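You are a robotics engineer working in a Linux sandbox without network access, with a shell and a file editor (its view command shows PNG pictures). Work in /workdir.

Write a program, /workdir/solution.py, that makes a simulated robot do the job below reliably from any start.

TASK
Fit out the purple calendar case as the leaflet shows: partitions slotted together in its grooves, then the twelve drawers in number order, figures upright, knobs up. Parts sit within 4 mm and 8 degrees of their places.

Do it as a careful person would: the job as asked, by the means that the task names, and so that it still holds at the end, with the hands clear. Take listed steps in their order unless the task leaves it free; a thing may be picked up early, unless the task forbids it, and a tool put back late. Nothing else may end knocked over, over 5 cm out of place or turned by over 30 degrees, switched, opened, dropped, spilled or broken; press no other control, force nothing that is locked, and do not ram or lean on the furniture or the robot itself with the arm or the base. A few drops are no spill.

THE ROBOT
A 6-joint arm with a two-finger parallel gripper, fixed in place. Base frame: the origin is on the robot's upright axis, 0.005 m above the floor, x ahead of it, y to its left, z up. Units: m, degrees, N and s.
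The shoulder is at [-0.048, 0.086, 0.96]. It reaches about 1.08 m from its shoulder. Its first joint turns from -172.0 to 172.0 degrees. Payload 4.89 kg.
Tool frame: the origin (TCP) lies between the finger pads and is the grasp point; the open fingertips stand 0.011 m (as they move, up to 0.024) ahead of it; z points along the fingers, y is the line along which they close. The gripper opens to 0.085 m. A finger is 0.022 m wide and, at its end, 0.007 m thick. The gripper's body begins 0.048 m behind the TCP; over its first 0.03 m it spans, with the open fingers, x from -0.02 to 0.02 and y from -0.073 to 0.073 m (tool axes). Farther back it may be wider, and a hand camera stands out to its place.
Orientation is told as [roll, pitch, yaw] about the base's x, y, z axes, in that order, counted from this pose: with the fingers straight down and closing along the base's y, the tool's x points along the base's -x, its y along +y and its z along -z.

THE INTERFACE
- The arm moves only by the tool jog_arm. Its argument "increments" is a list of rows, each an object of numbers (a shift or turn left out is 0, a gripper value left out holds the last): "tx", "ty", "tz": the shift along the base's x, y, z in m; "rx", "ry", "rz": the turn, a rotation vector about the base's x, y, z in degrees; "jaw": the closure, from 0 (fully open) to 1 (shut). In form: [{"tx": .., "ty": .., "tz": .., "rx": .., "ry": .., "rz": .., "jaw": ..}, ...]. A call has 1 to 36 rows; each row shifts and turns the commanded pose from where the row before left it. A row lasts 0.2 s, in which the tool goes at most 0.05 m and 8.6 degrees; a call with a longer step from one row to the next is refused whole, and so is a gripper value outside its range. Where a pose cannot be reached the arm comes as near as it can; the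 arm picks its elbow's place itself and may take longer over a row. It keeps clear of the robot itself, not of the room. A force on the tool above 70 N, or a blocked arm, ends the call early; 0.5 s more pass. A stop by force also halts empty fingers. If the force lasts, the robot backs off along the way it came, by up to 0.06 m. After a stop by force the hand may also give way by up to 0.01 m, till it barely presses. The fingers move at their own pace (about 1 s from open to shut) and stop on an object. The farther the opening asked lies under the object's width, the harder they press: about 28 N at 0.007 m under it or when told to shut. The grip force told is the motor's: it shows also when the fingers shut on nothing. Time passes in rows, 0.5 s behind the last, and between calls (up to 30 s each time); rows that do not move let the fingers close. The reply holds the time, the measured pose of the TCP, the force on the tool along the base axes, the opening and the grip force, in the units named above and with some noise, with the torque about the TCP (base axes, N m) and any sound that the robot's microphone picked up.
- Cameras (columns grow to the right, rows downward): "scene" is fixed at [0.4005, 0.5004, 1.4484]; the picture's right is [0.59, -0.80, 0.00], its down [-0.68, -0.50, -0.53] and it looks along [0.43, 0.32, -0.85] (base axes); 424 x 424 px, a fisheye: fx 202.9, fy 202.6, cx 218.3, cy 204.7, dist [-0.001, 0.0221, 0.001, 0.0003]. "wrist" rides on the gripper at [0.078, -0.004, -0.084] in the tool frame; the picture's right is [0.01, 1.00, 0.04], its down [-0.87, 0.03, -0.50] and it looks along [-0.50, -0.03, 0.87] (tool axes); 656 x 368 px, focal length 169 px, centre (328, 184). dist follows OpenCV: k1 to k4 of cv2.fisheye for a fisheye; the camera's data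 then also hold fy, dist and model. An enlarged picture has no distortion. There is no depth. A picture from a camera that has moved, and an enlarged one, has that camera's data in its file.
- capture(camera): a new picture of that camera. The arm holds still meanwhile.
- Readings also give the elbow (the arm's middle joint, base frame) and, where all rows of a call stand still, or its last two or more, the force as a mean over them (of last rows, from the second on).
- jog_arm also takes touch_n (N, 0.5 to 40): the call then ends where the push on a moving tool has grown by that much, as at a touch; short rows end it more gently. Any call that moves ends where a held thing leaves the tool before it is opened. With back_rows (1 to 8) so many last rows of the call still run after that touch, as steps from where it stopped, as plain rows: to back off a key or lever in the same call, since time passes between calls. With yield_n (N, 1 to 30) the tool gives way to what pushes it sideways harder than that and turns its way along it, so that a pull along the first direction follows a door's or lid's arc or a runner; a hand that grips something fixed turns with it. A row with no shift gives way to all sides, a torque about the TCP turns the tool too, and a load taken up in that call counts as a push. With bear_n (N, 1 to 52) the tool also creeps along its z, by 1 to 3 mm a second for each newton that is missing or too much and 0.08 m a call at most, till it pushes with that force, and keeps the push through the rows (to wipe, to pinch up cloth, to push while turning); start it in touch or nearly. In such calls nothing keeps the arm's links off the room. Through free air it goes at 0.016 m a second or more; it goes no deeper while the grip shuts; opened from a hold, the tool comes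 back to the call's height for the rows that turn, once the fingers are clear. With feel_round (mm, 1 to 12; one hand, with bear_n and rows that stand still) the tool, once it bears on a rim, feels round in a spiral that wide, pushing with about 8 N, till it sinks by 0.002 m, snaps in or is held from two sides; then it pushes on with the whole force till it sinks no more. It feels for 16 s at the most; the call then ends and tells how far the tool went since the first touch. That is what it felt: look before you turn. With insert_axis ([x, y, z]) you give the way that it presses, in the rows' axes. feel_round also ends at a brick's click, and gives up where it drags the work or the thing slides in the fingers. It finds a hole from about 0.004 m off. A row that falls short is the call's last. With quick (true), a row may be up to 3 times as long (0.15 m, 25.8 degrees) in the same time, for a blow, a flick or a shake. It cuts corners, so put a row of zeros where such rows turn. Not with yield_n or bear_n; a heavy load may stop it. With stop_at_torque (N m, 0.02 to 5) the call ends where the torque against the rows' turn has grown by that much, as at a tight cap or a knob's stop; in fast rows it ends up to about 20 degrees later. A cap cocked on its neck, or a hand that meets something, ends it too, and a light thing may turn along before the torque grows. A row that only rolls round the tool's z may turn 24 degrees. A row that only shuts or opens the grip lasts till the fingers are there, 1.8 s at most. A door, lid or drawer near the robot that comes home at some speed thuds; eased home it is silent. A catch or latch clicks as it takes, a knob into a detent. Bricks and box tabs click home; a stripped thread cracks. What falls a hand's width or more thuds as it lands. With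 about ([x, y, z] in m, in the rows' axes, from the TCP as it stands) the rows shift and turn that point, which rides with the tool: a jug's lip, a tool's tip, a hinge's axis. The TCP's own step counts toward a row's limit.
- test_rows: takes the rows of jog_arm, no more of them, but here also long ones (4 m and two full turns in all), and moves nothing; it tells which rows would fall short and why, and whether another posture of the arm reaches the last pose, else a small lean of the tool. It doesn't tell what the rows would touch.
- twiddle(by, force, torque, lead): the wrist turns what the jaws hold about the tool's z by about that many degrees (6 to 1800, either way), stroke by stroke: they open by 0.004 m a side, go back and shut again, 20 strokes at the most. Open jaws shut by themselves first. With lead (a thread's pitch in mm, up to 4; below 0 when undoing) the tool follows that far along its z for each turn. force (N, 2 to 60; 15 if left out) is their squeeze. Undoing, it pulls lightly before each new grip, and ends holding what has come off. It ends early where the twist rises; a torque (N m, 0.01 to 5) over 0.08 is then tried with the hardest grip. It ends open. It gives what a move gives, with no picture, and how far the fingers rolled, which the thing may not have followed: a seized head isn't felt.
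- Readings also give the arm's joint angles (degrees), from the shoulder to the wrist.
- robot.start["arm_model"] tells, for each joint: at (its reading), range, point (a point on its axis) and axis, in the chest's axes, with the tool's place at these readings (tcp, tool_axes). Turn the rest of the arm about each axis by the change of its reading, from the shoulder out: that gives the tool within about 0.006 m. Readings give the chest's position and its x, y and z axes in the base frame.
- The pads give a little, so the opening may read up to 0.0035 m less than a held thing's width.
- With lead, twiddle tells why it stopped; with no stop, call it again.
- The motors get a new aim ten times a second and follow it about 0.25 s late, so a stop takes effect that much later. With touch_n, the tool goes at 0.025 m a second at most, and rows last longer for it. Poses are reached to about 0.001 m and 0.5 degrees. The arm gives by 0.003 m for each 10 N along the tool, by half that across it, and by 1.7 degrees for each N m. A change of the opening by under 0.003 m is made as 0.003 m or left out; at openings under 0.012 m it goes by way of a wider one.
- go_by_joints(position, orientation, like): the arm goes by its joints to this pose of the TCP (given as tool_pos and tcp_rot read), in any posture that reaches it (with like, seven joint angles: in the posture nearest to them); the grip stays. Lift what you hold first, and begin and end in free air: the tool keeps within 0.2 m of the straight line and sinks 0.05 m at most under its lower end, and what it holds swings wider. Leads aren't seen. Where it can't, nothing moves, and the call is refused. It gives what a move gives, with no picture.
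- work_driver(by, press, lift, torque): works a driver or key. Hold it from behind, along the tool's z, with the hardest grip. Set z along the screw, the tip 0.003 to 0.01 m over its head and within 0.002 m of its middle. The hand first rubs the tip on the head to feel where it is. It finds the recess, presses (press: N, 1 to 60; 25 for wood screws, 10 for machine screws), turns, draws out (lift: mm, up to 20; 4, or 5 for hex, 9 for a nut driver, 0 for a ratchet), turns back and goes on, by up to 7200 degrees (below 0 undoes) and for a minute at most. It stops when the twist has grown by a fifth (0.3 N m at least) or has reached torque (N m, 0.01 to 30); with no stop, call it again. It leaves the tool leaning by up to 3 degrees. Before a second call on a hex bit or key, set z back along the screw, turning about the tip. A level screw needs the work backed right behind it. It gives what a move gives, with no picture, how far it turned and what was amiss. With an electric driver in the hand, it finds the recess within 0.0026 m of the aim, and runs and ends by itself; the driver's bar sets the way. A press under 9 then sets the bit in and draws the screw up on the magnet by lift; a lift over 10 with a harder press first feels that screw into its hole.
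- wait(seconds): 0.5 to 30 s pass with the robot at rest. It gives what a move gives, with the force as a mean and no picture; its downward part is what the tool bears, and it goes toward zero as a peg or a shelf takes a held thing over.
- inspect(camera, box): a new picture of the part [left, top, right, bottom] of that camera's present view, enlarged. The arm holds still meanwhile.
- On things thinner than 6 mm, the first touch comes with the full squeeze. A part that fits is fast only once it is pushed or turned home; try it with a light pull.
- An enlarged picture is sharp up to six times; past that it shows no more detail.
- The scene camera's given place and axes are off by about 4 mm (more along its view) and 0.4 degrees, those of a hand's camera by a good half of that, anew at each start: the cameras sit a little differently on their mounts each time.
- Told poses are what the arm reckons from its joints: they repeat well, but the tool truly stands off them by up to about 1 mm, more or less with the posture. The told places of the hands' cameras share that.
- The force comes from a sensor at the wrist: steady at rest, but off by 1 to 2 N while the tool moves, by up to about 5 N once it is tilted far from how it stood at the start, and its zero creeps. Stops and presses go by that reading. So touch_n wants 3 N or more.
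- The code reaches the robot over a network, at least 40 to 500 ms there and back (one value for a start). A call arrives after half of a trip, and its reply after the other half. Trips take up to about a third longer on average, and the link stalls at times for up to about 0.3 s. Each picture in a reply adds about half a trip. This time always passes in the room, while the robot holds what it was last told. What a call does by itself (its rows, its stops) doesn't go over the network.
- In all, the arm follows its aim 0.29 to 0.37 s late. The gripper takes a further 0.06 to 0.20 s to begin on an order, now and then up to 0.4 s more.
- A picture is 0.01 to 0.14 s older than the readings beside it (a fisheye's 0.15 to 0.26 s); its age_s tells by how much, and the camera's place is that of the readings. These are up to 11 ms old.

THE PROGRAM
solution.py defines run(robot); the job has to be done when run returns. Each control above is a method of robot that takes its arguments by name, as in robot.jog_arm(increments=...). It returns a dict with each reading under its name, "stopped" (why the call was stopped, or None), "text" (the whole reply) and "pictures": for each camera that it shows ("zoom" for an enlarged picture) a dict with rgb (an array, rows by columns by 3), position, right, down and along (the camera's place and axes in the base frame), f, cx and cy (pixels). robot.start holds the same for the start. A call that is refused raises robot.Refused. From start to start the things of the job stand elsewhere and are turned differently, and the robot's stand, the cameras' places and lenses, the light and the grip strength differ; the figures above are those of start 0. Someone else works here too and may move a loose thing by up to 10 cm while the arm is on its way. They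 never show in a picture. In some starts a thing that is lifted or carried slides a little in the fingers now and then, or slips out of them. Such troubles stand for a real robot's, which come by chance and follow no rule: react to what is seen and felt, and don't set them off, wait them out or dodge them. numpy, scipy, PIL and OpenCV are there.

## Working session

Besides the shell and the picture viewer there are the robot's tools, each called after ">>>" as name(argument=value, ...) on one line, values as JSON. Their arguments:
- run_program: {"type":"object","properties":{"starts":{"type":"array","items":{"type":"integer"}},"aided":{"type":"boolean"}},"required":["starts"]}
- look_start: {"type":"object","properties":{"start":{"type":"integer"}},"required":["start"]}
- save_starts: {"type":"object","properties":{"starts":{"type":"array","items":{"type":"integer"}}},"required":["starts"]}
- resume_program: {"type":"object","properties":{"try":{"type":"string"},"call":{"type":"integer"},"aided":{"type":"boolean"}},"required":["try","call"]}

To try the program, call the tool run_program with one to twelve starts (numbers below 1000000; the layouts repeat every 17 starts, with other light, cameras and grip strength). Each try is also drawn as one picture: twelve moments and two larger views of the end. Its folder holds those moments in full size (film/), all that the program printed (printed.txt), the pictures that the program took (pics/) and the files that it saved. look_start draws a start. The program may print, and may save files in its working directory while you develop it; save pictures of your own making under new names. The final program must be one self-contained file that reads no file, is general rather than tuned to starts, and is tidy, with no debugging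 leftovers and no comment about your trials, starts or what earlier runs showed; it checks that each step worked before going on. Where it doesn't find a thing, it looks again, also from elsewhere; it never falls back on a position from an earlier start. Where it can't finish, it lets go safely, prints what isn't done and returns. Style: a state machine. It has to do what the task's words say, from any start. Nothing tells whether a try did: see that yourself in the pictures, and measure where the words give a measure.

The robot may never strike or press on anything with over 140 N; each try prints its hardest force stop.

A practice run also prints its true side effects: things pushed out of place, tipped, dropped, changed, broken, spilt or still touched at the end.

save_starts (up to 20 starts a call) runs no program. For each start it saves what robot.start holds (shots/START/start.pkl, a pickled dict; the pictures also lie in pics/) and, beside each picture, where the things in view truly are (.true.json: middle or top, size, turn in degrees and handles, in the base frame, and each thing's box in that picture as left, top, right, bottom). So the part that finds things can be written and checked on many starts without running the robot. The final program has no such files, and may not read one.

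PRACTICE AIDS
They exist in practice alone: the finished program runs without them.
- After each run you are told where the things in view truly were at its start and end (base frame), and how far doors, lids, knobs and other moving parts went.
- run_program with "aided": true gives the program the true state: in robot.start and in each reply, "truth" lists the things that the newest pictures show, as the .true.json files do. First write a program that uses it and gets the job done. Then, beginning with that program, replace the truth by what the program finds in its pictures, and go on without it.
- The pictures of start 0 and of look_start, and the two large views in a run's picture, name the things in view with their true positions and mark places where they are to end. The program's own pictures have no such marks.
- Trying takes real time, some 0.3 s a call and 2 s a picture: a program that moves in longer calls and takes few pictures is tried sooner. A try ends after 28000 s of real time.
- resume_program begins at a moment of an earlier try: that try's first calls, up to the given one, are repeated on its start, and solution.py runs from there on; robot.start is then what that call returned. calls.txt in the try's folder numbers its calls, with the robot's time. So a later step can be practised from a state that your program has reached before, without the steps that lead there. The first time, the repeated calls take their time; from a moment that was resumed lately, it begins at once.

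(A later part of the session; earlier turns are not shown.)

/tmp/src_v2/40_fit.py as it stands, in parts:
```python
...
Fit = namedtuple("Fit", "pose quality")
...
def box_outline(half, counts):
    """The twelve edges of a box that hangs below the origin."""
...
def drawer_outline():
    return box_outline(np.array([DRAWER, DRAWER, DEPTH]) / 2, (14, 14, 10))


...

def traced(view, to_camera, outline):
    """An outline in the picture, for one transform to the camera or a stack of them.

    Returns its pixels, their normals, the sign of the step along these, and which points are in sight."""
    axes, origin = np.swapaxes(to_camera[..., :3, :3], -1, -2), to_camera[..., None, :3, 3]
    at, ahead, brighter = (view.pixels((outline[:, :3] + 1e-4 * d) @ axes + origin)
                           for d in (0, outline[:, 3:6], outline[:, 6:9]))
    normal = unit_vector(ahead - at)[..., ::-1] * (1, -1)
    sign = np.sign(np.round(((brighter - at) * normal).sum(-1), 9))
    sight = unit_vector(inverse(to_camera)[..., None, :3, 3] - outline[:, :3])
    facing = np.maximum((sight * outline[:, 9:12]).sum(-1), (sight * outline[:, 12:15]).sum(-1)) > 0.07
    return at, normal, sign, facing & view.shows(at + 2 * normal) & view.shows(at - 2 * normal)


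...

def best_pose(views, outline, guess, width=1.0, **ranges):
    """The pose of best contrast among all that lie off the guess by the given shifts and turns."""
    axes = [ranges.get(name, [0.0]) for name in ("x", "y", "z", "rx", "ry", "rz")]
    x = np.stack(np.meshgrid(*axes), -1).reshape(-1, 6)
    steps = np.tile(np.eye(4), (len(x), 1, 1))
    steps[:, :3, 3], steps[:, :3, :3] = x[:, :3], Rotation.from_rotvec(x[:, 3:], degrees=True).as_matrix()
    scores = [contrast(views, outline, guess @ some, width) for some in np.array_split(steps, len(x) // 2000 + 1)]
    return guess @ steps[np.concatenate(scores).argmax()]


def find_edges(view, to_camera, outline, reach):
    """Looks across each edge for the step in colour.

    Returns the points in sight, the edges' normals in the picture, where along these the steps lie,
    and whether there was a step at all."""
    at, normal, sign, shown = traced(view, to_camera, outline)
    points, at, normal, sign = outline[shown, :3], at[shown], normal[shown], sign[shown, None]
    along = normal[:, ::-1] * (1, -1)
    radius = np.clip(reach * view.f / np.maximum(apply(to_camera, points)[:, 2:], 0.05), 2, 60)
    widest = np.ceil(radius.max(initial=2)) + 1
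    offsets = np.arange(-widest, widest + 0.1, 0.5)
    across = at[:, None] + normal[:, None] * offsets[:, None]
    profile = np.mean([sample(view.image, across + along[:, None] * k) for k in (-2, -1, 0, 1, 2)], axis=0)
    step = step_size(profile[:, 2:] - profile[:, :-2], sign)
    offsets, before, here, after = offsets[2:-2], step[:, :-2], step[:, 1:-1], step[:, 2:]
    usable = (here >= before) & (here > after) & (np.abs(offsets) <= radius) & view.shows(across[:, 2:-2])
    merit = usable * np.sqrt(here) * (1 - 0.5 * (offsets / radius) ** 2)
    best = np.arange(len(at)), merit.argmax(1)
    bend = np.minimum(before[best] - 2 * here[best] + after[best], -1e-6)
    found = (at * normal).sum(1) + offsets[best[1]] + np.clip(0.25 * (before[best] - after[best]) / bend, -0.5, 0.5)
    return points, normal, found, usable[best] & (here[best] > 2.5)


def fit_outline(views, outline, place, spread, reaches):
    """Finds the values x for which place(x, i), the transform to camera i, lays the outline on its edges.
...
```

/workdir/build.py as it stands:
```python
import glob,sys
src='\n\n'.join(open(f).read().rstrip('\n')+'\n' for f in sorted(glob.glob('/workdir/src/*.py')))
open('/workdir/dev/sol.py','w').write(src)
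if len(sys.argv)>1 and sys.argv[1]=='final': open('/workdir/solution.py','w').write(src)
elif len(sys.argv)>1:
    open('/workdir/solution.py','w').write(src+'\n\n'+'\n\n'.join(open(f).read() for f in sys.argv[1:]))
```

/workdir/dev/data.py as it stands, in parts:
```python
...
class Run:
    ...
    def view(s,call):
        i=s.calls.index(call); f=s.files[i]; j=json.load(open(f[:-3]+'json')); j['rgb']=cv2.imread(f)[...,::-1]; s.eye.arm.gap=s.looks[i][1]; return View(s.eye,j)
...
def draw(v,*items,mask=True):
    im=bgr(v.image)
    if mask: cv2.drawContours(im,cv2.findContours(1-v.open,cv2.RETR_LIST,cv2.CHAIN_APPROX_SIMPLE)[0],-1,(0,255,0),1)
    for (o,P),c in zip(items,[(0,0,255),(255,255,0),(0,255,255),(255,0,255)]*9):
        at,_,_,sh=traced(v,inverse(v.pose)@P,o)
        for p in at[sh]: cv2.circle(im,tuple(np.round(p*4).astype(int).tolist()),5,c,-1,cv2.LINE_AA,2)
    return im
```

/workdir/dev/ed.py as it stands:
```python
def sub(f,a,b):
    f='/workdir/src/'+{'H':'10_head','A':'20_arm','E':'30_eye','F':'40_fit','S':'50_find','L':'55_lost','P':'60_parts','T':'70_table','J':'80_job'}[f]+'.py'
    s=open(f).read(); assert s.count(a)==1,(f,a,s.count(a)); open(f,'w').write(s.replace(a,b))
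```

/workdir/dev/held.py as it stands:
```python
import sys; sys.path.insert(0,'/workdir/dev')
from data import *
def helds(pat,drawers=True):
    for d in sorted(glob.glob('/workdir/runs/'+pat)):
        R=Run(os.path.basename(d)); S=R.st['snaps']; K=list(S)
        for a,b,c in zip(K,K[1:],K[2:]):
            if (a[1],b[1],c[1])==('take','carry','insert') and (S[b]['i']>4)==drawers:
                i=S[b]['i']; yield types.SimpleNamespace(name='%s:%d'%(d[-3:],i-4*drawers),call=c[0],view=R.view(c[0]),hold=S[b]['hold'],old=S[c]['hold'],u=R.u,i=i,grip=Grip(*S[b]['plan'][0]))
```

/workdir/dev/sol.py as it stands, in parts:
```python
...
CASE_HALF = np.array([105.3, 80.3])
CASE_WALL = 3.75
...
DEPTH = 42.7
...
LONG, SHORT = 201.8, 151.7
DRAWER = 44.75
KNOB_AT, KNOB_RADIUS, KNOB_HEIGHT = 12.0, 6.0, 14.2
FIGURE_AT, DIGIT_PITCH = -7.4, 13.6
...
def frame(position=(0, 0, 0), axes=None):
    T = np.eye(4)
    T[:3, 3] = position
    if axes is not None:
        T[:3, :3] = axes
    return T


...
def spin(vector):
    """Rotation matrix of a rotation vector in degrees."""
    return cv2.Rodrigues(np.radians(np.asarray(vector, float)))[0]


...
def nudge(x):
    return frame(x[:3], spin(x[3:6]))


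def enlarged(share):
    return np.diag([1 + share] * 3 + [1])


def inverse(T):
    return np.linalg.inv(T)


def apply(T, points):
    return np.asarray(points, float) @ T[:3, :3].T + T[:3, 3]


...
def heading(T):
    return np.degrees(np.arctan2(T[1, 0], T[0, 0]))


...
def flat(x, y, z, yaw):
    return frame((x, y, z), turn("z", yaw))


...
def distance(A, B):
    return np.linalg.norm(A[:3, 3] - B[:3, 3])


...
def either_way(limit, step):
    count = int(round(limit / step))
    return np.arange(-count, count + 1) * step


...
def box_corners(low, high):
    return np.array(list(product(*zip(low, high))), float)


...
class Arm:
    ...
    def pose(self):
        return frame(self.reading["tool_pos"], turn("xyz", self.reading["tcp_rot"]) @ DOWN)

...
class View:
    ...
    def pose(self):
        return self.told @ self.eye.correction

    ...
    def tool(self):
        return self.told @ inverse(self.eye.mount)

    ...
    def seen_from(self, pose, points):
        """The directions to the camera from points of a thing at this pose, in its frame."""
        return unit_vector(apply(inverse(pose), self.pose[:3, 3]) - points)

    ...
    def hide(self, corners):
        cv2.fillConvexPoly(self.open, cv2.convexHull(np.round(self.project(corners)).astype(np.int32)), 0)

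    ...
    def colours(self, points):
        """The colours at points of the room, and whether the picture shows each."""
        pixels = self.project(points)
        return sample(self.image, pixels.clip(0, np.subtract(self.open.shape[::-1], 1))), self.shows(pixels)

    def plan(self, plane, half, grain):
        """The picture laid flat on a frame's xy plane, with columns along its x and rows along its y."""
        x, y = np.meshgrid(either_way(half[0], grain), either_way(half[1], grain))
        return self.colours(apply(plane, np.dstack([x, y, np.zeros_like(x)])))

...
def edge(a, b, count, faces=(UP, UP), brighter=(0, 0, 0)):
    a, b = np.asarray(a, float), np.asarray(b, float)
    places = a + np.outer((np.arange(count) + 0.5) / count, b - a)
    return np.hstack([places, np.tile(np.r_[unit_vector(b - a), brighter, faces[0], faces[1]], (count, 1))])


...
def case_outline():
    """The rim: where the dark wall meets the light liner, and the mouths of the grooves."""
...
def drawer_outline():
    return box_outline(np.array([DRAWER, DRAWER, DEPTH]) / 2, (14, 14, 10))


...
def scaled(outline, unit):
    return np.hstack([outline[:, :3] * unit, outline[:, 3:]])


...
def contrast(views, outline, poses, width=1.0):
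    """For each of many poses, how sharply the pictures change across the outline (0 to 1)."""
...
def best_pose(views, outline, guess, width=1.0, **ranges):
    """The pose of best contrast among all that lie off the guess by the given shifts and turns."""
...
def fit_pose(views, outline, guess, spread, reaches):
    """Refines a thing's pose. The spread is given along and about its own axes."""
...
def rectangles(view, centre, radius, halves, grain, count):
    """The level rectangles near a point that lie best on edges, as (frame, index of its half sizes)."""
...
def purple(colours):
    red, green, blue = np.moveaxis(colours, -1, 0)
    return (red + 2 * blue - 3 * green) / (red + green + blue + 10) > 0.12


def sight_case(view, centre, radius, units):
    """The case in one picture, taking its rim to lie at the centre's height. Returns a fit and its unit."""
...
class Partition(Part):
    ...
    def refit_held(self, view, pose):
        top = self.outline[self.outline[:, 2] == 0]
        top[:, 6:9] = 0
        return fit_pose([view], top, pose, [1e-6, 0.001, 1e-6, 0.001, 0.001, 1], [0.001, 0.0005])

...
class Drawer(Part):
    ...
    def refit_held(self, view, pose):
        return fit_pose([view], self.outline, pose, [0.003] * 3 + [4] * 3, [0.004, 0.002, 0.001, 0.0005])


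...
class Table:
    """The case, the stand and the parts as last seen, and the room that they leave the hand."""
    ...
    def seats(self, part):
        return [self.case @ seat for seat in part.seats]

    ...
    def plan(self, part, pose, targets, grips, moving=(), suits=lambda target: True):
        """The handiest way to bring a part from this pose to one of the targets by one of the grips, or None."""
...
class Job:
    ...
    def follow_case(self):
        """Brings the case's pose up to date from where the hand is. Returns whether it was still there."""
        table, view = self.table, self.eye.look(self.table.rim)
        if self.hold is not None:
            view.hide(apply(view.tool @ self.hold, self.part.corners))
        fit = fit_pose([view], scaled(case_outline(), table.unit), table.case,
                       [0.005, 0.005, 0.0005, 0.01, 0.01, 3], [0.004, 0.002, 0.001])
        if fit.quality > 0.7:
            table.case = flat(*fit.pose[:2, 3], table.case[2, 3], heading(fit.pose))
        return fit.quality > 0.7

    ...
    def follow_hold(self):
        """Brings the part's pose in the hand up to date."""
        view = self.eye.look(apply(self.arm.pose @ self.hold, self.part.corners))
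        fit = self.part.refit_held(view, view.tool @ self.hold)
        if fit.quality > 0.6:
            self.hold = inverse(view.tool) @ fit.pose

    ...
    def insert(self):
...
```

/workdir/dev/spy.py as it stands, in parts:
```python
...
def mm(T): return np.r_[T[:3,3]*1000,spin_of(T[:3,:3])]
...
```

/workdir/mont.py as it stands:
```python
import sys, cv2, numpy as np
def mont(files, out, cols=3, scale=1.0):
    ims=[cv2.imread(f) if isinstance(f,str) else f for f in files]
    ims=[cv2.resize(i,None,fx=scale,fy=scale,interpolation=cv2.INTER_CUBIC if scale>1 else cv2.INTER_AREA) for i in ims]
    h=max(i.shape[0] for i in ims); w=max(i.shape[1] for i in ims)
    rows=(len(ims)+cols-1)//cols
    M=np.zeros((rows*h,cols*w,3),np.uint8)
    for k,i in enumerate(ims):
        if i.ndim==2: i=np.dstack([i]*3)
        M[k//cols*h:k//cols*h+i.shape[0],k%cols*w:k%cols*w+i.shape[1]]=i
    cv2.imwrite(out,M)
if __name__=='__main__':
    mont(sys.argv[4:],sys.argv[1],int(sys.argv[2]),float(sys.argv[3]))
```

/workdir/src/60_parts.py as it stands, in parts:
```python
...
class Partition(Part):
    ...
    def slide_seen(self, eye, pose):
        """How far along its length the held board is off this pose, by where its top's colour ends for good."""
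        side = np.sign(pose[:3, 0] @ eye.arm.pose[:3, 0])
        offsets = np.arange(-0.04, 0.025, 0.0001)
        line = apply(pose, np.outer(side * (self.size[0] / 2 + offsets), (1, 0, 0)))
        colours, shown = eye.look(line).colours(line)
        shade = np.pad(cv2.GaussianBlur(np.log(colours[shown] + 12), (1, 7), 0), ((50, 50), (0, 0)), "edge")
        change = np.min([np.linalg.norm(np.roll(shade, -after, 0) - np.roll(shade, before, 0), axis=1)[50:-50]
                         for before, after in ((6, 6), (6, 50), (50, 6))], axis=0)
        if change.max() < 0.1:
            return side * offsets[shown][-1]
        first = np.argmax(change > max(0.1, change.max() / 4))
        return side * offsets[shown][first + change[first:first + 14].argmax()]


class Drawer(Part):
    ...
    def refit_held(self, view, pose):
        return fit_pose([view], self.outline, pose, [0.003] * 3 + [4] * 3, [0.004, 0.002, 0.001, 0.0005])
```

View /tmp/m.png

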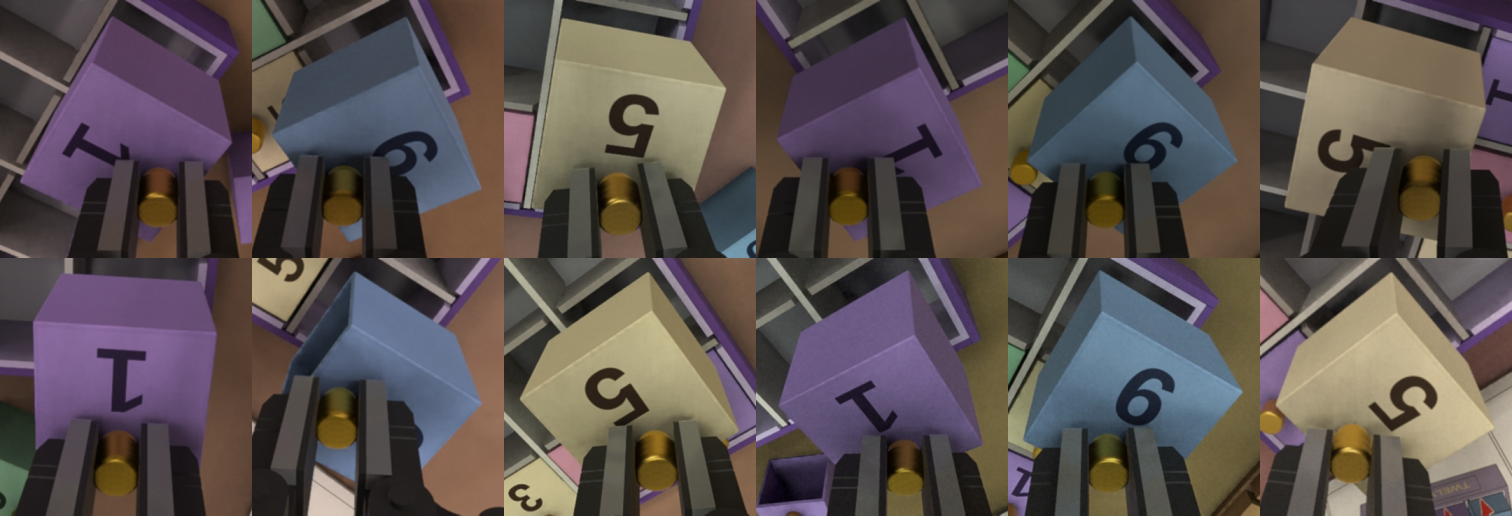

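```bash
cd /workdir && cat > /tmp/h3.py <<'EOF'
import sys; sys.path.insert(0,'/workdir/dev')
from held import *
H=list(helds('017_*')); h=DRAWER/2; Y=((0,1,0),(0,1,0))
def mouth(s_,t,b):
    c=[(s_-h,h,-t),(h-s_,h,-t),(h-s_,h,b-DEPTH),(s_-h,h,b-DEPTH)]
    return np.vstack([edge(a,b,10,Y) for a,b in zip(c,c[1:]+c[:1])])
def fit(s,o,hold=None):
    P=s.view.tool@(s.hold if hold is None else hold)
    K=flat(0,KNOB_AT*s.u,0.6*KNOB_HEIGHT*s.u,heading(inverse(P)@s.view.tool)); ol=np.hstack([apply(inverse(K),o[:,:3]*s.u)]+[o[:,k:k+3]@K[:3,:3] for k in (3,6,9,12)])
    G=best_pose([s.view],ol,P@K,1.5,x=either_way(0.002,0.0005),z=np.arange(-0.007,0.002,0.0005),ry=either_way(8,1),rz=either_way(3,1.5))
    f=fit_pose([s.view],ol,G,[0.002,0.0003,0.002,0.5,2,2],[0.0008,0.0005])
    return f.pose@inverse(K),f.quality,mm(inverse(P@K)@f.pose)
O=[s for s in H if s.view.seen_from(s.view.tool@s.hold,np.array([0,h*s.u,0]))[1]>0.2]; print(len(O))
ins=np.arange(0.5,4.5,0.25); acc=[]
for s in O:
    P,q,x=fit(s,np.vstack([drawer_outline(),mouth(1.6,2.5,2.5)]))
    print(s.name,'%.2f'%q,x,mm(inverse(s.hold)@s.old))
    acc.append([[contrast([s.view],scaled(mouth(t,t,t)[k*10:k*10+10],s.u),P,0.7) for t in ins] for k in range(4)])
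print(ins);print(np.mean(acc,0))
EOF
time python3 /tmp/h3.py
```

```text
19
221:11 0.92 [-0.24  0.09 -0.01  0.22 -0.44 -0.88] [-0.32  0.58 -0.01 -0.08 -0.08  0.17]
225:3 0.86 [-0.19  0.23 -0.02 -0.19 -0.69  0.4 ] [-0.15  0.18 -0.13  0.09 -0.75  0.22]
225:4 0.86 [-0.34  0.07 -0.71 -0.36 -0.25  0.77] [-0.57  0.59 -0.97 -1.56 -1.22  0.95]
225:9 0.98 [ 0.25  0.19 -0.05  0.24  0.11 -0.61] [ 0.08  0.91  0.12 -0.54  0.26 -0.42]
229:1 0.87 [-1.79 -0.03 -0.47 -0.54 -0.35  0.98] [-0.96 -0.73 -0.57 -3.02 -1.38  0.95]
229:3 0.87 [-1.57 -0.03 -0.18 -0.24 -1.   -0.15] [-0.64  0.28  0.15 -1.6  -0.82 -0.21]
229:4 0.95 [-0.9  -0.01  0.17 -0.37 -0.78 -0.36] [-0.75  0.28  0.05 -1.1  -0.92 -0.01]
229:7 0.96 [-0.61  0.08 -0.1   0.   -0.92 -0.47] [ 0.13  0.58  0.18 -0.62  0.07 -0.16]
229:9 0.90 [-1.48 -0.1   0.85 -0.46 -4.6  -0.07] [-0.67  0.39 -0.29  0.8  -3.81  0.17]
229:10 0.78 [-0.44 -0.23  0.36 -0.19 -0.1  -0.04] [ 0.34  1.04  1.22 -2.01 -1.53  0.61]
231:2 0.90 [-0.5  -0.13 -0.36 -0.25 -0.29  0.36] [ 0.22  0.58 -0.59 -1.84 -0.38  0.35]
231:3 0.74 [-0.2  -0.12  0.28 -0.37 -0.16  0.09] [ 0.22  2.08  1.31 -2.84 -0.22 -0.01]
231:5 0.88 [-0.71 -0.34 -0.88  0.13 -0.42 -0.85] [-1.05  1.63  1.04 -1.89  1.18 -1.25]
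231:6 0.93 [-0.51 -0.17 -0.37 -0.   -0.47 -0.77] [-0.01  0.45 -0.82 -1.52  0.17 -0.95]
231:7 0.93 [-0.43 -0.15 -0.19 -0.03 -0.35  0.13] [ 0.11  0.31 -0.98 -1.59  0.24 -0.22]
231:8 0.91 [-0.44 -0.09 -0.03  0.07 -0.22 -0.33] [ 0.07  1.06  0.53 -1.93  0.07 -0.23]
231:9 0.98 [ 0.01  0.05  0.12  0.01  0.05 -0.29] [-0.29 -0.06 -0.44 -0.01 -0.05 -0.27]
231:10 0.87 [-0.39 -0.1  -0.16  0.12 -0.26 -0.42] [-0.02  1.31  0.72 -1.89  0.59 -0.56]
231:11 0.86 [-0.69 -0.45 -0.18  0.04 -0.62 -0.4 ] [ 0.7   0.75 -0.3  -0.93  0.51 -0.8 ]
[0.5  0.75 1.   1.25 1.5  1.75 2.   2.25 2.5  2.75 3.   3.25 3.5  3.75 4.   4.25]
[[0.31 0.28 0.2  0.16 0.18 0.23 0.37 0.54 0.64 0.69 0.68 0.58 0.42 0.39 0.33 0.28]
 [0.31 0.17 0.19 0.4  0.59 0.66 0.61 0.43 0.31 0.26 0.23 0.21 0.19 0.17 0.16 0.15]
 [0.6  0.54 0.46 0.36 0.39 0.5  0.55 0.57 0.57 0.54 0.5  0.45 0.4  0.37 0.35 0.33]
 [0.29 0.18 0.19 0.26 0.37 0.49 0.47 0.34 0.29 0.27 0.29 0.26 0.23 0.21 0.2  0.19]]
real	0m14.331s
user	0m13.031s
sys	0m1.884s
```

```bash
cd /workdir && cat src/50_find.py | sed -n 1,135p
```

```text
# ---------------------------------------------------------------- finding things in pictures

def rectangles(view, centre, radius, halves, grain, count):
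    """The level rectangles near a point that lie best on edges, as (frame, index of its half sizes)."""
    found = []
    step = np.degrees(1.3 * grain / np.max(halves))
    for yaw in np.arange(0, 90 if np.ptp(halves[0]) < grain else 180, step):
        plane = flat(*centre, yaw)
        colours, shown = view.plan(plane, (radius, radius), grain)
        shade, shown = np.log(colours + 12), cv2.erode(shown.astype(np.uint8), None, borderValue=0)
        slopes = [np.linalg.norm(cv2.Sobel(shade, -1, *order, scale=1 / 4), axis=2) for order in ((1, 0), (0, 1))]
        edges = [shown * np.maximum(a - 1.5 * b, 0) / (a + 0.06) for a, b in (slopes, slopes[::-1])]
        for index, half in enumerate(halves):
            wide, high = np.round(half / grain).astype(int)
            upright, level = cv2.blur(edges[0], (1, 2 * high - 1)), cv2.blur(edges[1], (2 * wide - 1, 1))
            score = (upright[high:-high, :-2 * wide] * upright[high:-high, 2 * wide:]
                     * level[:-2 * high, wide:-wide] * level[2 * high:, wide:-wide]).clip(0) ** 0.25
            for row, column in np.argwhere((score > 0.2) & (score == cv2.dilate(score, np.ones((5, 5))))):
                offset = (np.array([column + wide, row + high]) - len(shown) // 2) * grain
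                found.append((score[row, column], plane @ frame(np.r_[offset, 0]), index))
    kept = []
    for _, pose, index in sorted(found, key=lambda entry: -entry[0]):
        if len(kept) < count and all(distance(pose, other) > 3 * grain or abs(index - i) > 1 for other, i in kept):
            kept.append((pose, index))
    return kept


def purple(colours):
    red, green, blue = np.moveaxis(colours, -1, 0)
    return (red + 2 * blue - 3 * green) / (red + green + blue + 10) > 0.12


def sight_case(view, centre, radius, units):
    """The case in one picture, taking its rim to lie at the centre's height. Returns a fit and its unit."""
    best, camera, outline = (Fit(None, 0.0), None), inverse(view.pose), case_outline()
    walls = outline[:, :3] - outline[:, 6:9] * CASE_WALL / 2
    for guess, index in rectangles(view, centre, radius, np.outer(units, CASE_HALF - CASE_WALL), 0.0025, 12):
        x, quality = fit_outline([view], scaled(outline, units[index]),
                                 lambda v, _: camera @ guess @ flat(v[0], v[1], 0, v[2]) @ enlarged(v[3]),
                                 [0.005, 0.005, 3, 0.03 if len(units) > 1 else 0.001], [0.006, 0.004, 0.002])
        pose, unit = guess @ flat(x[0], x[1], 0, x[2]), units[index] * (1 + x[3])
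        colours, shown = view.colours(apply(pose, walls * unit))
        quality *= np.mean(shown & purple(colours))
        if quality > best[0].quality:
            best = Fit(pose, quality), unit
    return best


def measure_case(views, guess, unit):
    """Fits the case, its unit and the camera's place on the hand to pictures from several sides."""
    def place(v, i):
        camera = frame(v[11 + 3 * i:14 + 3 * i]) @ views[i].told @ nudge(v[5:11])
        return inverse(camera) @ guess @ flat(*v[:4]) @ enlarged(v[4])

    spread = [0.02] * 3 + [5, 0.05] + [0.002] * 3 + [0.25] * 3 + [0.0002] * 3 * len(views)
    x, quality = fit_outline(views, scaled(case_outline(), unit), place, spread, [0.008, 0.005, 0.003, 0.0015, 0.001])
    return Fit(guess @ flat(*x[:4]), quality), unit * (1 + x[4]), nudge(x[5:11])


def has_label(view, case, unit):
    """Whether the case's front wall bears the golden lettering; None if the wall is hidden."""
    wall = case @ frame(np.array([0, -CASE_HALF[1], -LABEL_AT]) * unit, turn("x", 90))
    colours, shown = view.plan(wall, (60 * unit, 18 * unit), unit)
    gold = np.log((colours[..., 1] + 5) / (colours[..., 2] + 5))
    margins, band = np.r_[2:8, -8:-2], np.r_[13:24]
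    clear = shown.all(0) & purple(colours[2:8].mean(0)) & purple(colours[-8:-2].mean(0))
    if clear.mean() < 0.25:
        return None
    return np.median((gold[band].mean(0) - gold[margins].mean(0))[clear]) > 0.12


def detail(image):
    return cv2.GaussianBlur(image, (0, 0), 0.7) - cv2.GaussianBlur(image, (0, 0), 2.5)


@cache
def figure(number):
    """A drawer's figure, dark on light, at one pixel a unit."""
    canvas = np.ones((23 * 8, 35 * 8), np.float32)
    for place, digit in enumerate(str(number)):
        points = np.array([[int(c, 16) for c in point] for point in STROKES[int(digit)].split()])
        middle = 17.5 + (place - (len(str(number)) - 1) / 2) * DIGIT_PITCH, 11.5
        cv2.polylines(canvas, [np.int32(((points - (4, 7.5)) * (1.05, 1) + middle) * 8)], False, 0, 25)
    return detail(cv2.GaussianBlur(cv2.resize(canvas, (35, 23), interpolation=cv2.INTER_AREA), (0, 0), 1.1))


def read_figure(view, pose, unit):
    """The number that a drawer at this pose shows, and how alike the picture and that figure are."""
    colours, shown = view.plan(pose @ frame((0, FIGURE_AT * unit, 0)), (20 * unit, 14 * unit), unit)
    if shown.mean() < 0.9 or unit_vector(view.pose[:3, 3] - pose[:3, 3]) @ pose[:3, 2] < 0.3:
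        return None, 0.0
    face = detail(colours.sum(2))
    likeness = [cv2.matchTemplate(face, figure(n), cv2.TM_CCOEFF_NORMED).max() for n in range(1, 13)]
    return 1 + int(np.argmax(likeness)), max(likeness)


def has_knob(view, pose, unit):
    """Whether the face at this pose has an even border, and a golden knob over its figure."""
    edges = drawer_outline()[:, :3]
    places = edges[edges[:, 2] == 0] * 0.85, box_corners((-3, KNOB_AT - 3, 10), (3, KNOB_AT + 3, KNOB_HEIGHT))
    border, knob = (np.log(colours[shown] + 5) for colours, shown in (view.colours(apply(pose, p * unit)) for p in places))
    if len(border) < 20 or len(knob) < 3:
        return False
    face = np.median(border, axis=0)
    tint = np.median(knob, axis=0) - face
    return np.mean(np.abs(border - face).max(1) < 0.2) > 0.78 and tint[0] - tint[2] > 0.25


def sight_drawers(view, centre, radius, unit):
    """The upright drawers with their faces at the centre's height, as {number: fit}."""
    found, outline = {}, scaled(drawer_outline(), unit)
    for square, _ in rectangles(view, centre, radius, [np.full(2, DRAWER * unit / 2)], 0.0016, 60):
        guess = max((square @ flat(0, 0, 0, yaw) for yaw in (0, 90, 180, 270)),
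                    key=lambda pose: read_figure(view, pose, unit)[1])
        if read_figure(view, guess, unit)[1] > 0.5:
            fit = fit_pose([view], outline, guess, [0.003, 0.003, 0.0005, 0.1, 0.1, 4], [0.003, 0.002, 0.001])
            number, likeness = read_figure(view, fit.pose, unit)
            quality = fit.quality * likeness
            if quality > (found[number].quality if number in found else 0.6) and has_knob(view, fit.pose, unit):
                found[number] = Fit(fit.pose, quality)
    return found


def ridges(views, centre, radius, unit):
    """Light, level strips of a partition's length that all views agree on, as (frame, length), best first."""
    grain, found = 0.0015, []
    plans = [view.plan(frame(centre), (radius, radius), grain) for view in views]
    grey = np.min([np.where(shown, colours.min(2), 999) for colours, shown in plans], axis=0)
    grey, middle = np.log(grey + 12).astype(np.float32), len(grey) // 2
    for yaw in np.arange(0, 180, 1.5):
        turned = cv2.warpAffine(grey, cv2.getRotationMatrix2D((middle, middle), yaw, 1), grey.shape, borderValue=9)
        ridge = turned - (np.roll(turned, 3, axis=0) + np.roll(turned, -3, axis=0)) / 2
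        ridge = np.clip(ridge / 0.15, 0, 1) * (cv2.dilate(turned, None) < 6) - 0.5
        for length in (LONG, SHORT):
            score = cv2.blur(ridge, (int(length * unit / grain) | 1, 1)) * length
```

```bash
cd /workdir && grep -E "^inspect" runs/017_start228/printed.txt | head -2; cat > /tmp/c.py <<'EOF'
import sys; sys.path.insert(0,'/workdir/dev')
from data import *
ims=[]
for d in sorted(glob.glob('/workdir/runs/017_*')):
    R=Run(os.path.basename(d)); k=[k for k in R.st['snaps'] if k[1]=='inspect']
    if not k: continue
    c=min(c for c in R.calls if c>k[0][0]); v=R.view(c); o=case_outline(); walls = o[:, :3] - o[:, 6:9] * CASE_WALL / 2
    f,_=sight_case(v,R.case[:3,3],0.28,[R.u]); col,sh=v.colours(apply(R.case,walls*R.u))
    r,g,b=col.T
    rs=rectangles(v, R.case[:3,3], 0.28, np.outer([R.u], CASE_HALF - CASE_WALL), 0.0025, 12)
    print(d[-3:],'%.2f'%f.quality,np.median(col,0),'%.2f'%np.median((r+2*b-3*g)/(r+g+b+10)),purple(col).mean().round(2),[i for i,(p,_) in enumerate(rs) if distance(p,R.case)<0.006])
    if d.endswith('228'): ims.append(draw(v,(scaled(o,R.u),R.case)))
mont(ims,'/tmp/m.png',1,1)
EOF
python3 /tmp/c.py
```

```text
inspect 444 450 
inspect 450 456 
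220 1.00 [88.59 62.92 99.67] 0.36 0.99 [0]
221 0.91 [ 86.47  69.85 104.22] 0.33 0.9 [0]
222 0.89 [78.12 59.66 84.75] 0.29 0.89 [0]
224 0.95 [77.71 60.06 92.17] 0.30 0.95 [0]
225 0.95 [104.33  76.11 114.52] 0.34 0.94 [0]
226 0.90 [106.03  78.78 117.15] 0.35 0.91 [0]
228 0.42 [ 90.91  74.18 109.42] 0.32 0.89 [0]
231 0.99 [111.05  77.44 126.62] 0.41 0.99 [0]
232 0.88 [103.94  87.23 119.54] 0.24 0.88 [0]
```

View /tmp/m.png

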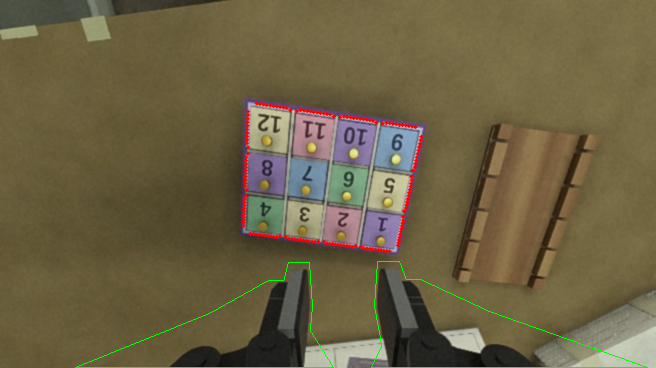

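```bash
cd /workdir && cat > /tmp/e5.py <<'EOF'
import sys; sys.path.insert(0,'/workdir/dev')
from ed import sub
sub('F','''    return box_outline(np.array([DRAWER, DRAWER, DEPTH]) / 2, (14, 14, 10))
''','''    """The box, and the mouth of its open side."""
    half, out = DRAWER / 2, (0, 1, 0)
    mouth = box_corners((DRAWER_WALL - half, half, DRAWER_WALL - DEPTH), (half - DRAWER_WALL, half, -DRAWER_FRONT))
    return np.vstack([box_outline(np.array([half, half, DEPTH / 2]), (14, 14, 10))]
                     + [edge(mouth[a], mouth[b], 8, (out, out)) for a, b in ((0, 1), (1, 5), (5, 4), (4, 0))])
''')
sub('H','''DRAWER = 44.75
''','''DRAWER, DRAWER_WALL, DRAWER_FRONT = 44.75, 1.8, 2.8
''')
sub('F','''def traced(''','''def moved(T, outline):
    return np.hstack([apply(T, outline[:, :3])] + [v @ T[:3, :3].T for v in np.hsplit(outline[:, 3:], 4)])


def traced(''')
sub('P','''        return fit_pose([view], self.outline, pose, [0.003] * 3 + [4] * 3, [0.004, 0.002, 0.001, 0.0005])''',
'''        """Its knob can only slide along the pads, tip between them and spin."""
        knob = flat(*self.knob, heading(inverse(pose) @ view.tool))
        outline = moved(inverse(knob), self.outline)
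        guess = best_pose([view], outline, pose @ knob, 1.5, x=either_way(0.003, 0.0005),
                          z=np.arange(-0.009, 0.004, 0.0005), ry=either_way(10, 1), rz=either_way(3, 1.5))
        fit = fit_pose([view], outline, guess, [0.002, 0.0003, 0.002, 0.5, 2, 2], [0.0008, 0.0005])
        return Fit(fit.pose @ inverse(knob), fit.quality)''')
a=open('/workdir/src/50_find.py').read()
i=a.index('def sight_case'); j=a.index('def measure_case')
a=a[:i]+'''def purple_share(view, poses, unit):
    """How much of the case's wall is in view and purple, for one pose or a stack of them."""
    outline = case_outline()
    wall = (outline[:, :3] - outline[:, 6:9] * CASE_WALL / 2) * unit
    colours, shown = view.colours(wall @ np.swapaxes(poses[..., :3, :3], -1, -2) + poses[..., None, :3, 3])
    return np.mean(shown & purple(colours), axis=-1)


def fit_case(view, guess, unit, stretch=1e-6):
    """The case near a guess in one picture, its size free by the share `stretch`. Returns a fit and its unit."""
    outline, shifts = scaled(case_outline(), unit), either_way(0.007, 0.001)
    poses = guess @ offsets(x=shifts, y=shifts, rz=either_way(2, 0.7))
    width = max(1.0, 0.0008 * view.f / distance(view.pose, guess))
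    guess = poses[np.argmax(contrast([view], outline, poses, width) * purple_share(view, poses, unit))]
    to_camera = inverse(view.pose) @ guess
    x, quality = fit_outline([view], outline, lambda v, _: to_camera @ flat(v[0], v[1], 0, v[2]) @ enlarged(v[3]),
                             [0.005, 0.005, 3, stretch], [0.003, 0.002, 0.001])
    return Fit(guess @ flat(x[0], x[1], 0, x[2]), quality), unit * (1 + x[3])


def sight_case(view, centre, radius, units):
    """The case in one picture, taking its rim to lie at the centre's height. Returns a fit and its unit."""
    found = [(Fit(None, 0.0), None)]
    for guess, index in rectangles(view, centre, radius, np.outer(units, CASE_HALF - CASE_WALL), 0.0025, 12):
        fit, unit = fit_case(view, guess, units[index], 0.03 if len(units) > 1 else 1e-6)
        found.append((Fit(fit.pose, fit.quality * purple_share(view, fit.pose, unit)), unit))
    return max(found, key=lambda entry: entry[0].quality)


'''+a[j:]
open('/workdir/src/50_find.py','w').write(a)
sub('F','''def best_pose(views, outline, guess, width=1.0, **ranges):
    """The pose of best contrast among all that lie off the guess by the given shifts and turns."""
    axes = [ranges.get(name, [0.0]) for name in ("x", "y", "z", "rx", "ry", "rz")]
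    x = np.stack(np.meshgrid(*axes), -1).reshape(-1, 6)
    steps = np.tile(np.eye(4), (len(x), 1, 1))
    steps[:, :3, 3], steps[:, :3, :3] = x[:, :3], Rotation.from_rotvec(x[:, 3:], degrees=True).as_matrix()
    scores = [contrast(views, outline, guess @ some, width) for some in np.array_split(steps, len(x) // 2000 + 1)]
    return guess @ steps[np.concatenate(scores).argmax()]
''','''def offsets(**ranges):
    """A stack of frames, for all combinations of the given shifts and turns."""
    axes = [ranges.get(name, [0.0]) for name in ("x", "y", "z", "rx", "ry", "rz")]
    x = np.stack(np.meshgrid(*axes), -1).reshape(-1, 6)
    steps = np.tile(np.eye(4), (len(x), 1, 1))
    steps[:, :3, 3], steps[:, :3, :3] = x[:, :3], Rotation.from_rotvec(x[:, 3:], degrees=True).as_matrix()
    return steps


def best_pose(views, outline, guess, width=1.0, **ranges):
    """The pose of best contrast among all that lie off the guess by the given shifts and turns."""
    poses = guess @ offsets(**ranges)
    scores = [contrast(views, outline, some, width) for some in np.array_split(poses, len(poses) // 2000 + 1)]
    return poses[np.concatenate(scores).argmax()]
''')
sub('J','''        fit = fit_pose([view], scaled(case_outline(), table.unit), table.case,
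                       [0.005, 0.005, 0.0005, 0.01, 0.01, 3], [0.004, 0.002, 0.001])
        if fit.quality > 0.7:
            table.case = flat(*fit.pose[:2, 3], table.case[2, 3], heading(fit.pose))
''','''        fit, _ = fit_case(view, table.case, table.unit, 0.003)
        if fit.quality > 0.7:
            table.case = fit.pose
''')
s=open('/workdir/src/60_parts.py').read()
s=s.replace('offsets = np.arange(-0.04','beyond = np.arange(-0.04').replace('/ 2 + offsets)','/ 2 + beyond)').replace('offsets[shown]','beyond[shown]')
open('/workdir/src/60_parts.py','w').write(s)
s=open('/workdir/src/40_fit.py').read()
i=s.index('def find_edges'); s=s[:i]+s[i:].replace('offsets','shifts'); open('/workdir/src/40_fit.py','w').write(s)
EOF
python3 /tmp/e5.py && python3 build.py && python3 /tmp/c.py | cut -c1-9 | tr '\n' ' '; cat > /tmp/c2.py <<'EOF'
import sys; sys.path.insert(0,'/workdir/dev')
from held import *
rng=np.random.default_rng(0); E=[];F=[]
for d in sorted(glob.glob('/workdir/runs/017_*')):
    R=Run(os.path.basename(d)); S=R.st['snaps']; K=list(S)
    for a,b in zip(K,K[1:]):
        if (a[1],b[1])==('carry','insert'):
            v=R.view(b[0]-1); s=S[b]; T=Table(None,s['case'],R.u); v.hide(apply(v.tool@s['hold'],T.parts[s['i']].corners))
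            f,u=fit_case(v,s['case']@flat(*rng.uniform(-.005,.005,2),0,rng.uniform(-1.5,1.5)),R.u,0.003)
            seat=T.parts[s['i']].seats[0]; e=mm(inverse(s['case']@seat)@f.pose@seat)[[0,1,5]]; E.append(np.r_[e,f.quality])
            if np.abs(e).max()>0.5 or f.quality<0.75: print(d[-3:],b,s['i'],e,f.quality)
            g=s['case']@flat(*rng.uniform(-.06,.06,2),0,rng.uniform(-5,5)); f,u=fit_case(v,g,R.u,0.003)
            if distance(f.pose,s['case'])>0.002: F.append(f.quality)
print(len(E),np.std(E,0),np.mean(E,0),np.sort(F)[-8:])
EOF
time python3 /tmp/c2.py
```

```text
220 0.99  221 0.90  222 0.88  224 0.94  225 0.95  226 0.90  228 0.90  231 0.99  232 0.88  184 [0.07 0.05 0.   0.02] [ 0.01  0.01 -0.    0.99] [0.79 0.83 0.86 0.87 0.92 0.96 0.97 1.  ]
real	3m15.217s
user	3m12.346s
sys	0m4.195s
```

```bash
cd /workdir && cat > /tmp/c3.py <<'EOF'
import sys; sys.path.insert(0,'/workdir/dev')
from held import *
rng=np.random.default_rng(0); E=[];F=[]
def pq(v,P,u):
    o=case_outline(); c,sh=v.colours(apply(P,(o[:,:3]-o[:,6:9]*CASE_WALL/2)*u)); return purple(c[sh]).mean(),sh.mean()
for d in sorted(glob.glob('/workdir/runs/017_*')):
    R=Run(os.path.basename(d)); S=R.st['snaps']; K=list(S)
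    for a,b in zip(K,K[1:]):
        if (a[1],b[1])==('carry','insert'):
            v=R.view(b[0]-1); s=S[b]; T=Table(None,s['case'],R.u) if not E or d!=d0 else T; d0=d; v.hide(apply(v.tool@s['hold'],T.parts[s['i']].corners))
            E.append(pq(v,s['case'],R.u))
            g=s['case']@flat(*rng.uniform(-.06,.06,2),0,rng.uniform(-3,3)); f,u=fit_case(v,g,R.u,0.003)
            if distance(f.pose,s['case'])>0.002 and f.quality>0.7: print(mm(inverse(s['case'])@f.pose)[[0,1,5]],np.r_[f.quality,pq(v,f.pose,R.u)])
print(np.min(E,0),np.mean(E,0))
EOF
time python3 /tmp/c3.py
```

```text
[-0.05 51.29  0.05] [0.89 0.44 0.67]
[49.94  0.05  0.01] [0.72 0.53 0.51]
[-48.99  -3.95  -0.  ] [0.76 0.43 0.45]
[-52.12   0.    -0.03] [0.78 0.48 0.56]
[-47.93   0.03  -0.01] [0.92 0.6  0.49]
[ 0.01 48.5   0.13] [0.94 0.44 0.55]
[49.6  49.14  0.13] [0.72 0.23 0.46]
[-0.01 49.01  0.02] [0.81 0.37 0.72]
[ 0.17 -4.1   0.13] [0.81 0.84 0.68]
[-51.74  -0.02  -0.01] [0.85 0.85 0.49]
[0.78 0.35] [0.91 0.68]
real	0m26.218s
user	0m25.087s
sys	0m2.131s
```

```bash
cd /workdir && cat > /tmp/e6.py <<'EOF'
import sys; sys.path.insert(0,'/workdir/dev')
from ed import sub
sub('S','''"""How much of the case's wall is in view and purple, for one pose or a stack of them."""''','''"""How much of the case's wall is purple where it is in view, for one pose or a stack of them."""''')
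sub('S','''    return np.mean(shown & purple(colours), axis=-1)''','''    return (shown & purple(colours)).sum(-1) / np.maximum(shown.sum(-1), len(wall) / 4)''')
sub('S','''    return Fit(guess @ flat(x[0], x[1], 0, x[2]), quality), unit * (1 + x[3])
''','''    pose, unit = guess @ flat(x[0], x[1], 0, x[2]), unit * (1 + x[3])
    return Fit(pose, quality * min(1, purple_share(view, pose, unit) / 0.8)), unit
''')
sub('S','''        found.append((Fit(fit.pose, fit.quality * purple_share(view, fit.pose, unit)), unit))''','''        _, shown = view.colours(apply(fit.pose, case_outline()[:, :3] * unit))
        found.append((Fit(fit.pose, fit.quality * shown.mean()), unit))''')
sub('J','''            self.follow_hold()
            if distance(arm.pose @ self.hold, raised''','''            if self.plan.grip.firm:
                self.follow_hold()
            if distance(arm.pose @ self.hold, raised''')
EOF
python3 /tmp/e6.py && python3 build.py && cat > /tmp/h4.py <<'EOF'
import sys; sys.path.insert(0,'/workdir/dev')
from held import *
rng=np.random.default_rng(1); A=[];B=[];C=[];Q=[]; D={}
for s in helds(sys.argv[1]):
    d=D.get(s.u) or D.setdefault(s.u,Drawer(1,s.u)); P=s.view.tool@s.hold; bot=frame((0,0,-d.size[2]))
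    f=d.refit_held(s.view,P); e=mm(inverse(P@bot)@f.pose@bot); o=mm(inverse(s.hold@bot)@s.old@bot)
    K=flat(*d.knob,heading(inverse(P)@s.view.tool)); G=P@K@nudge(np.r_[rng.uniform(-.001,.001),0,rng.uniform(0,.005),0,rng.uniform(-5,5),0])@inverse(K)
    g=d.refit_held(s.view,G); e2=mm(inverse(f.pose@bot)@g.pose@bot)
    if np.abs(e).max()>1.5 or np.abs(e2).max()>1 or f.quality<0.75: print(s.name,'%.2f'%f.quality,e,'old',o[:3],'rep',e2[:3])
    else: A.append(e);B.append(o);C.append(e2)
print(len(A),*(np.sqrt(np.mean(np.square(X),0)) for X in (A,B,C)),sep='\n')
EOF
(python3 /tmp/h4.py '017_*22[0-5]' > /tmp/a.txt 2>&1 & python3 /tmp/h4.py '017_*2[23][6-9]' >/tmp/b.txt 2>&1; python3 /tmp/h4.py '017_*23?' >>/tmp/b.txt; wait); cat /tmp/a.txt /tmp/b.txt
```

```text
220:1 0.83 [-1.56 -1.15  3.97  0.36 -0.62 -0.52] old [-0.87 -0.45  1.68] rep [ 0.02  0.03 -0.09]
222:7 0.65 [-2.18  0.62 -3.3   0.39  1.06 -0.77] old [-1.27  2.4  -0.86] rep [0.1  0.17 0.26]
224:6 0.88 [-0.47 -0.58 -4.99 -0.74  0.64  0.41] old [-0.5  -0.61 -4.94] rep [-0. -0. -0.]
224:10 0.80 [ 0.24 -0.15 -1.55 -1.07 -2.17  0.28] old [ 0.76 -0.98  1.5 ] rep [ 0.42 -0.11  1.6 ]
225:6 0.65 [-2.43  3.21 -6.81  2.55  1.7  -0.01] old [-0.86  2.06  0.43] rep [ 0.09 -0.49  0.29]
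55
[0.26 0.26 0.3  0.22 0.19 0.41]
[0.32 0.35 0.58 0.4  0.29 0.41]
[0.1  0.09 0.28 0.1  0.15 0.04]
229:5 0.95 [ 0.2  -0.3  -6.6  -0.46 -0.3  -0.02] old [ 0.18 -0.34 -6.61] rep [-0.04  0.03 -0.25]
229:6 0.80 [ 0.46 -0.99  3.45 -0.01  0.59 -0.83] old [-0.18  0.1   0.99] rep [-0.07 -0.03 -0.37]
229:9 0.93 [ 2.18  1.45  0.4   3.   -3.62 -0.17] old [ 2.12  0.98 -0.19] rep [0.   0.   0.01]
31
[0.21 0.35 0.32 0.25 0.31 0.43]
[0.34 0.59 0.46 0.78 0.45 0.41]
[0.09 0.09 0.21 0.15 0.2  0.05]
24
[0.2  0.23 0.26 0.3  0.25 0.35]
[0.47 0.39 0.57 1.15 0.34 0.45]
[0.04 0.02 0.08 0.01 0.06 0.02]
```

```bash
cd /workdir && cat > /tmp/h5.py <<'EOF'
import sys; sys.path.insert(0,'/workdir/dev')
from held import *
ims=[]
for s in helds('017_*'):
    if s.name in sys.argv[1:]:
        d=Drawer(1,s.u); P=s.view.tool@s.hold; f=d.refit_held(s.view,P); ims.append(draw(s.view,(d.outline,f.pose),(d.outline,P))[:,130:530])
mont(ims,'/tmp/m.png',3,1.2)
EOF
python3 /tmp/h5.py 220:1 222:7 225:6 229:6 224:10 229:5
```

```text
(no output)
```

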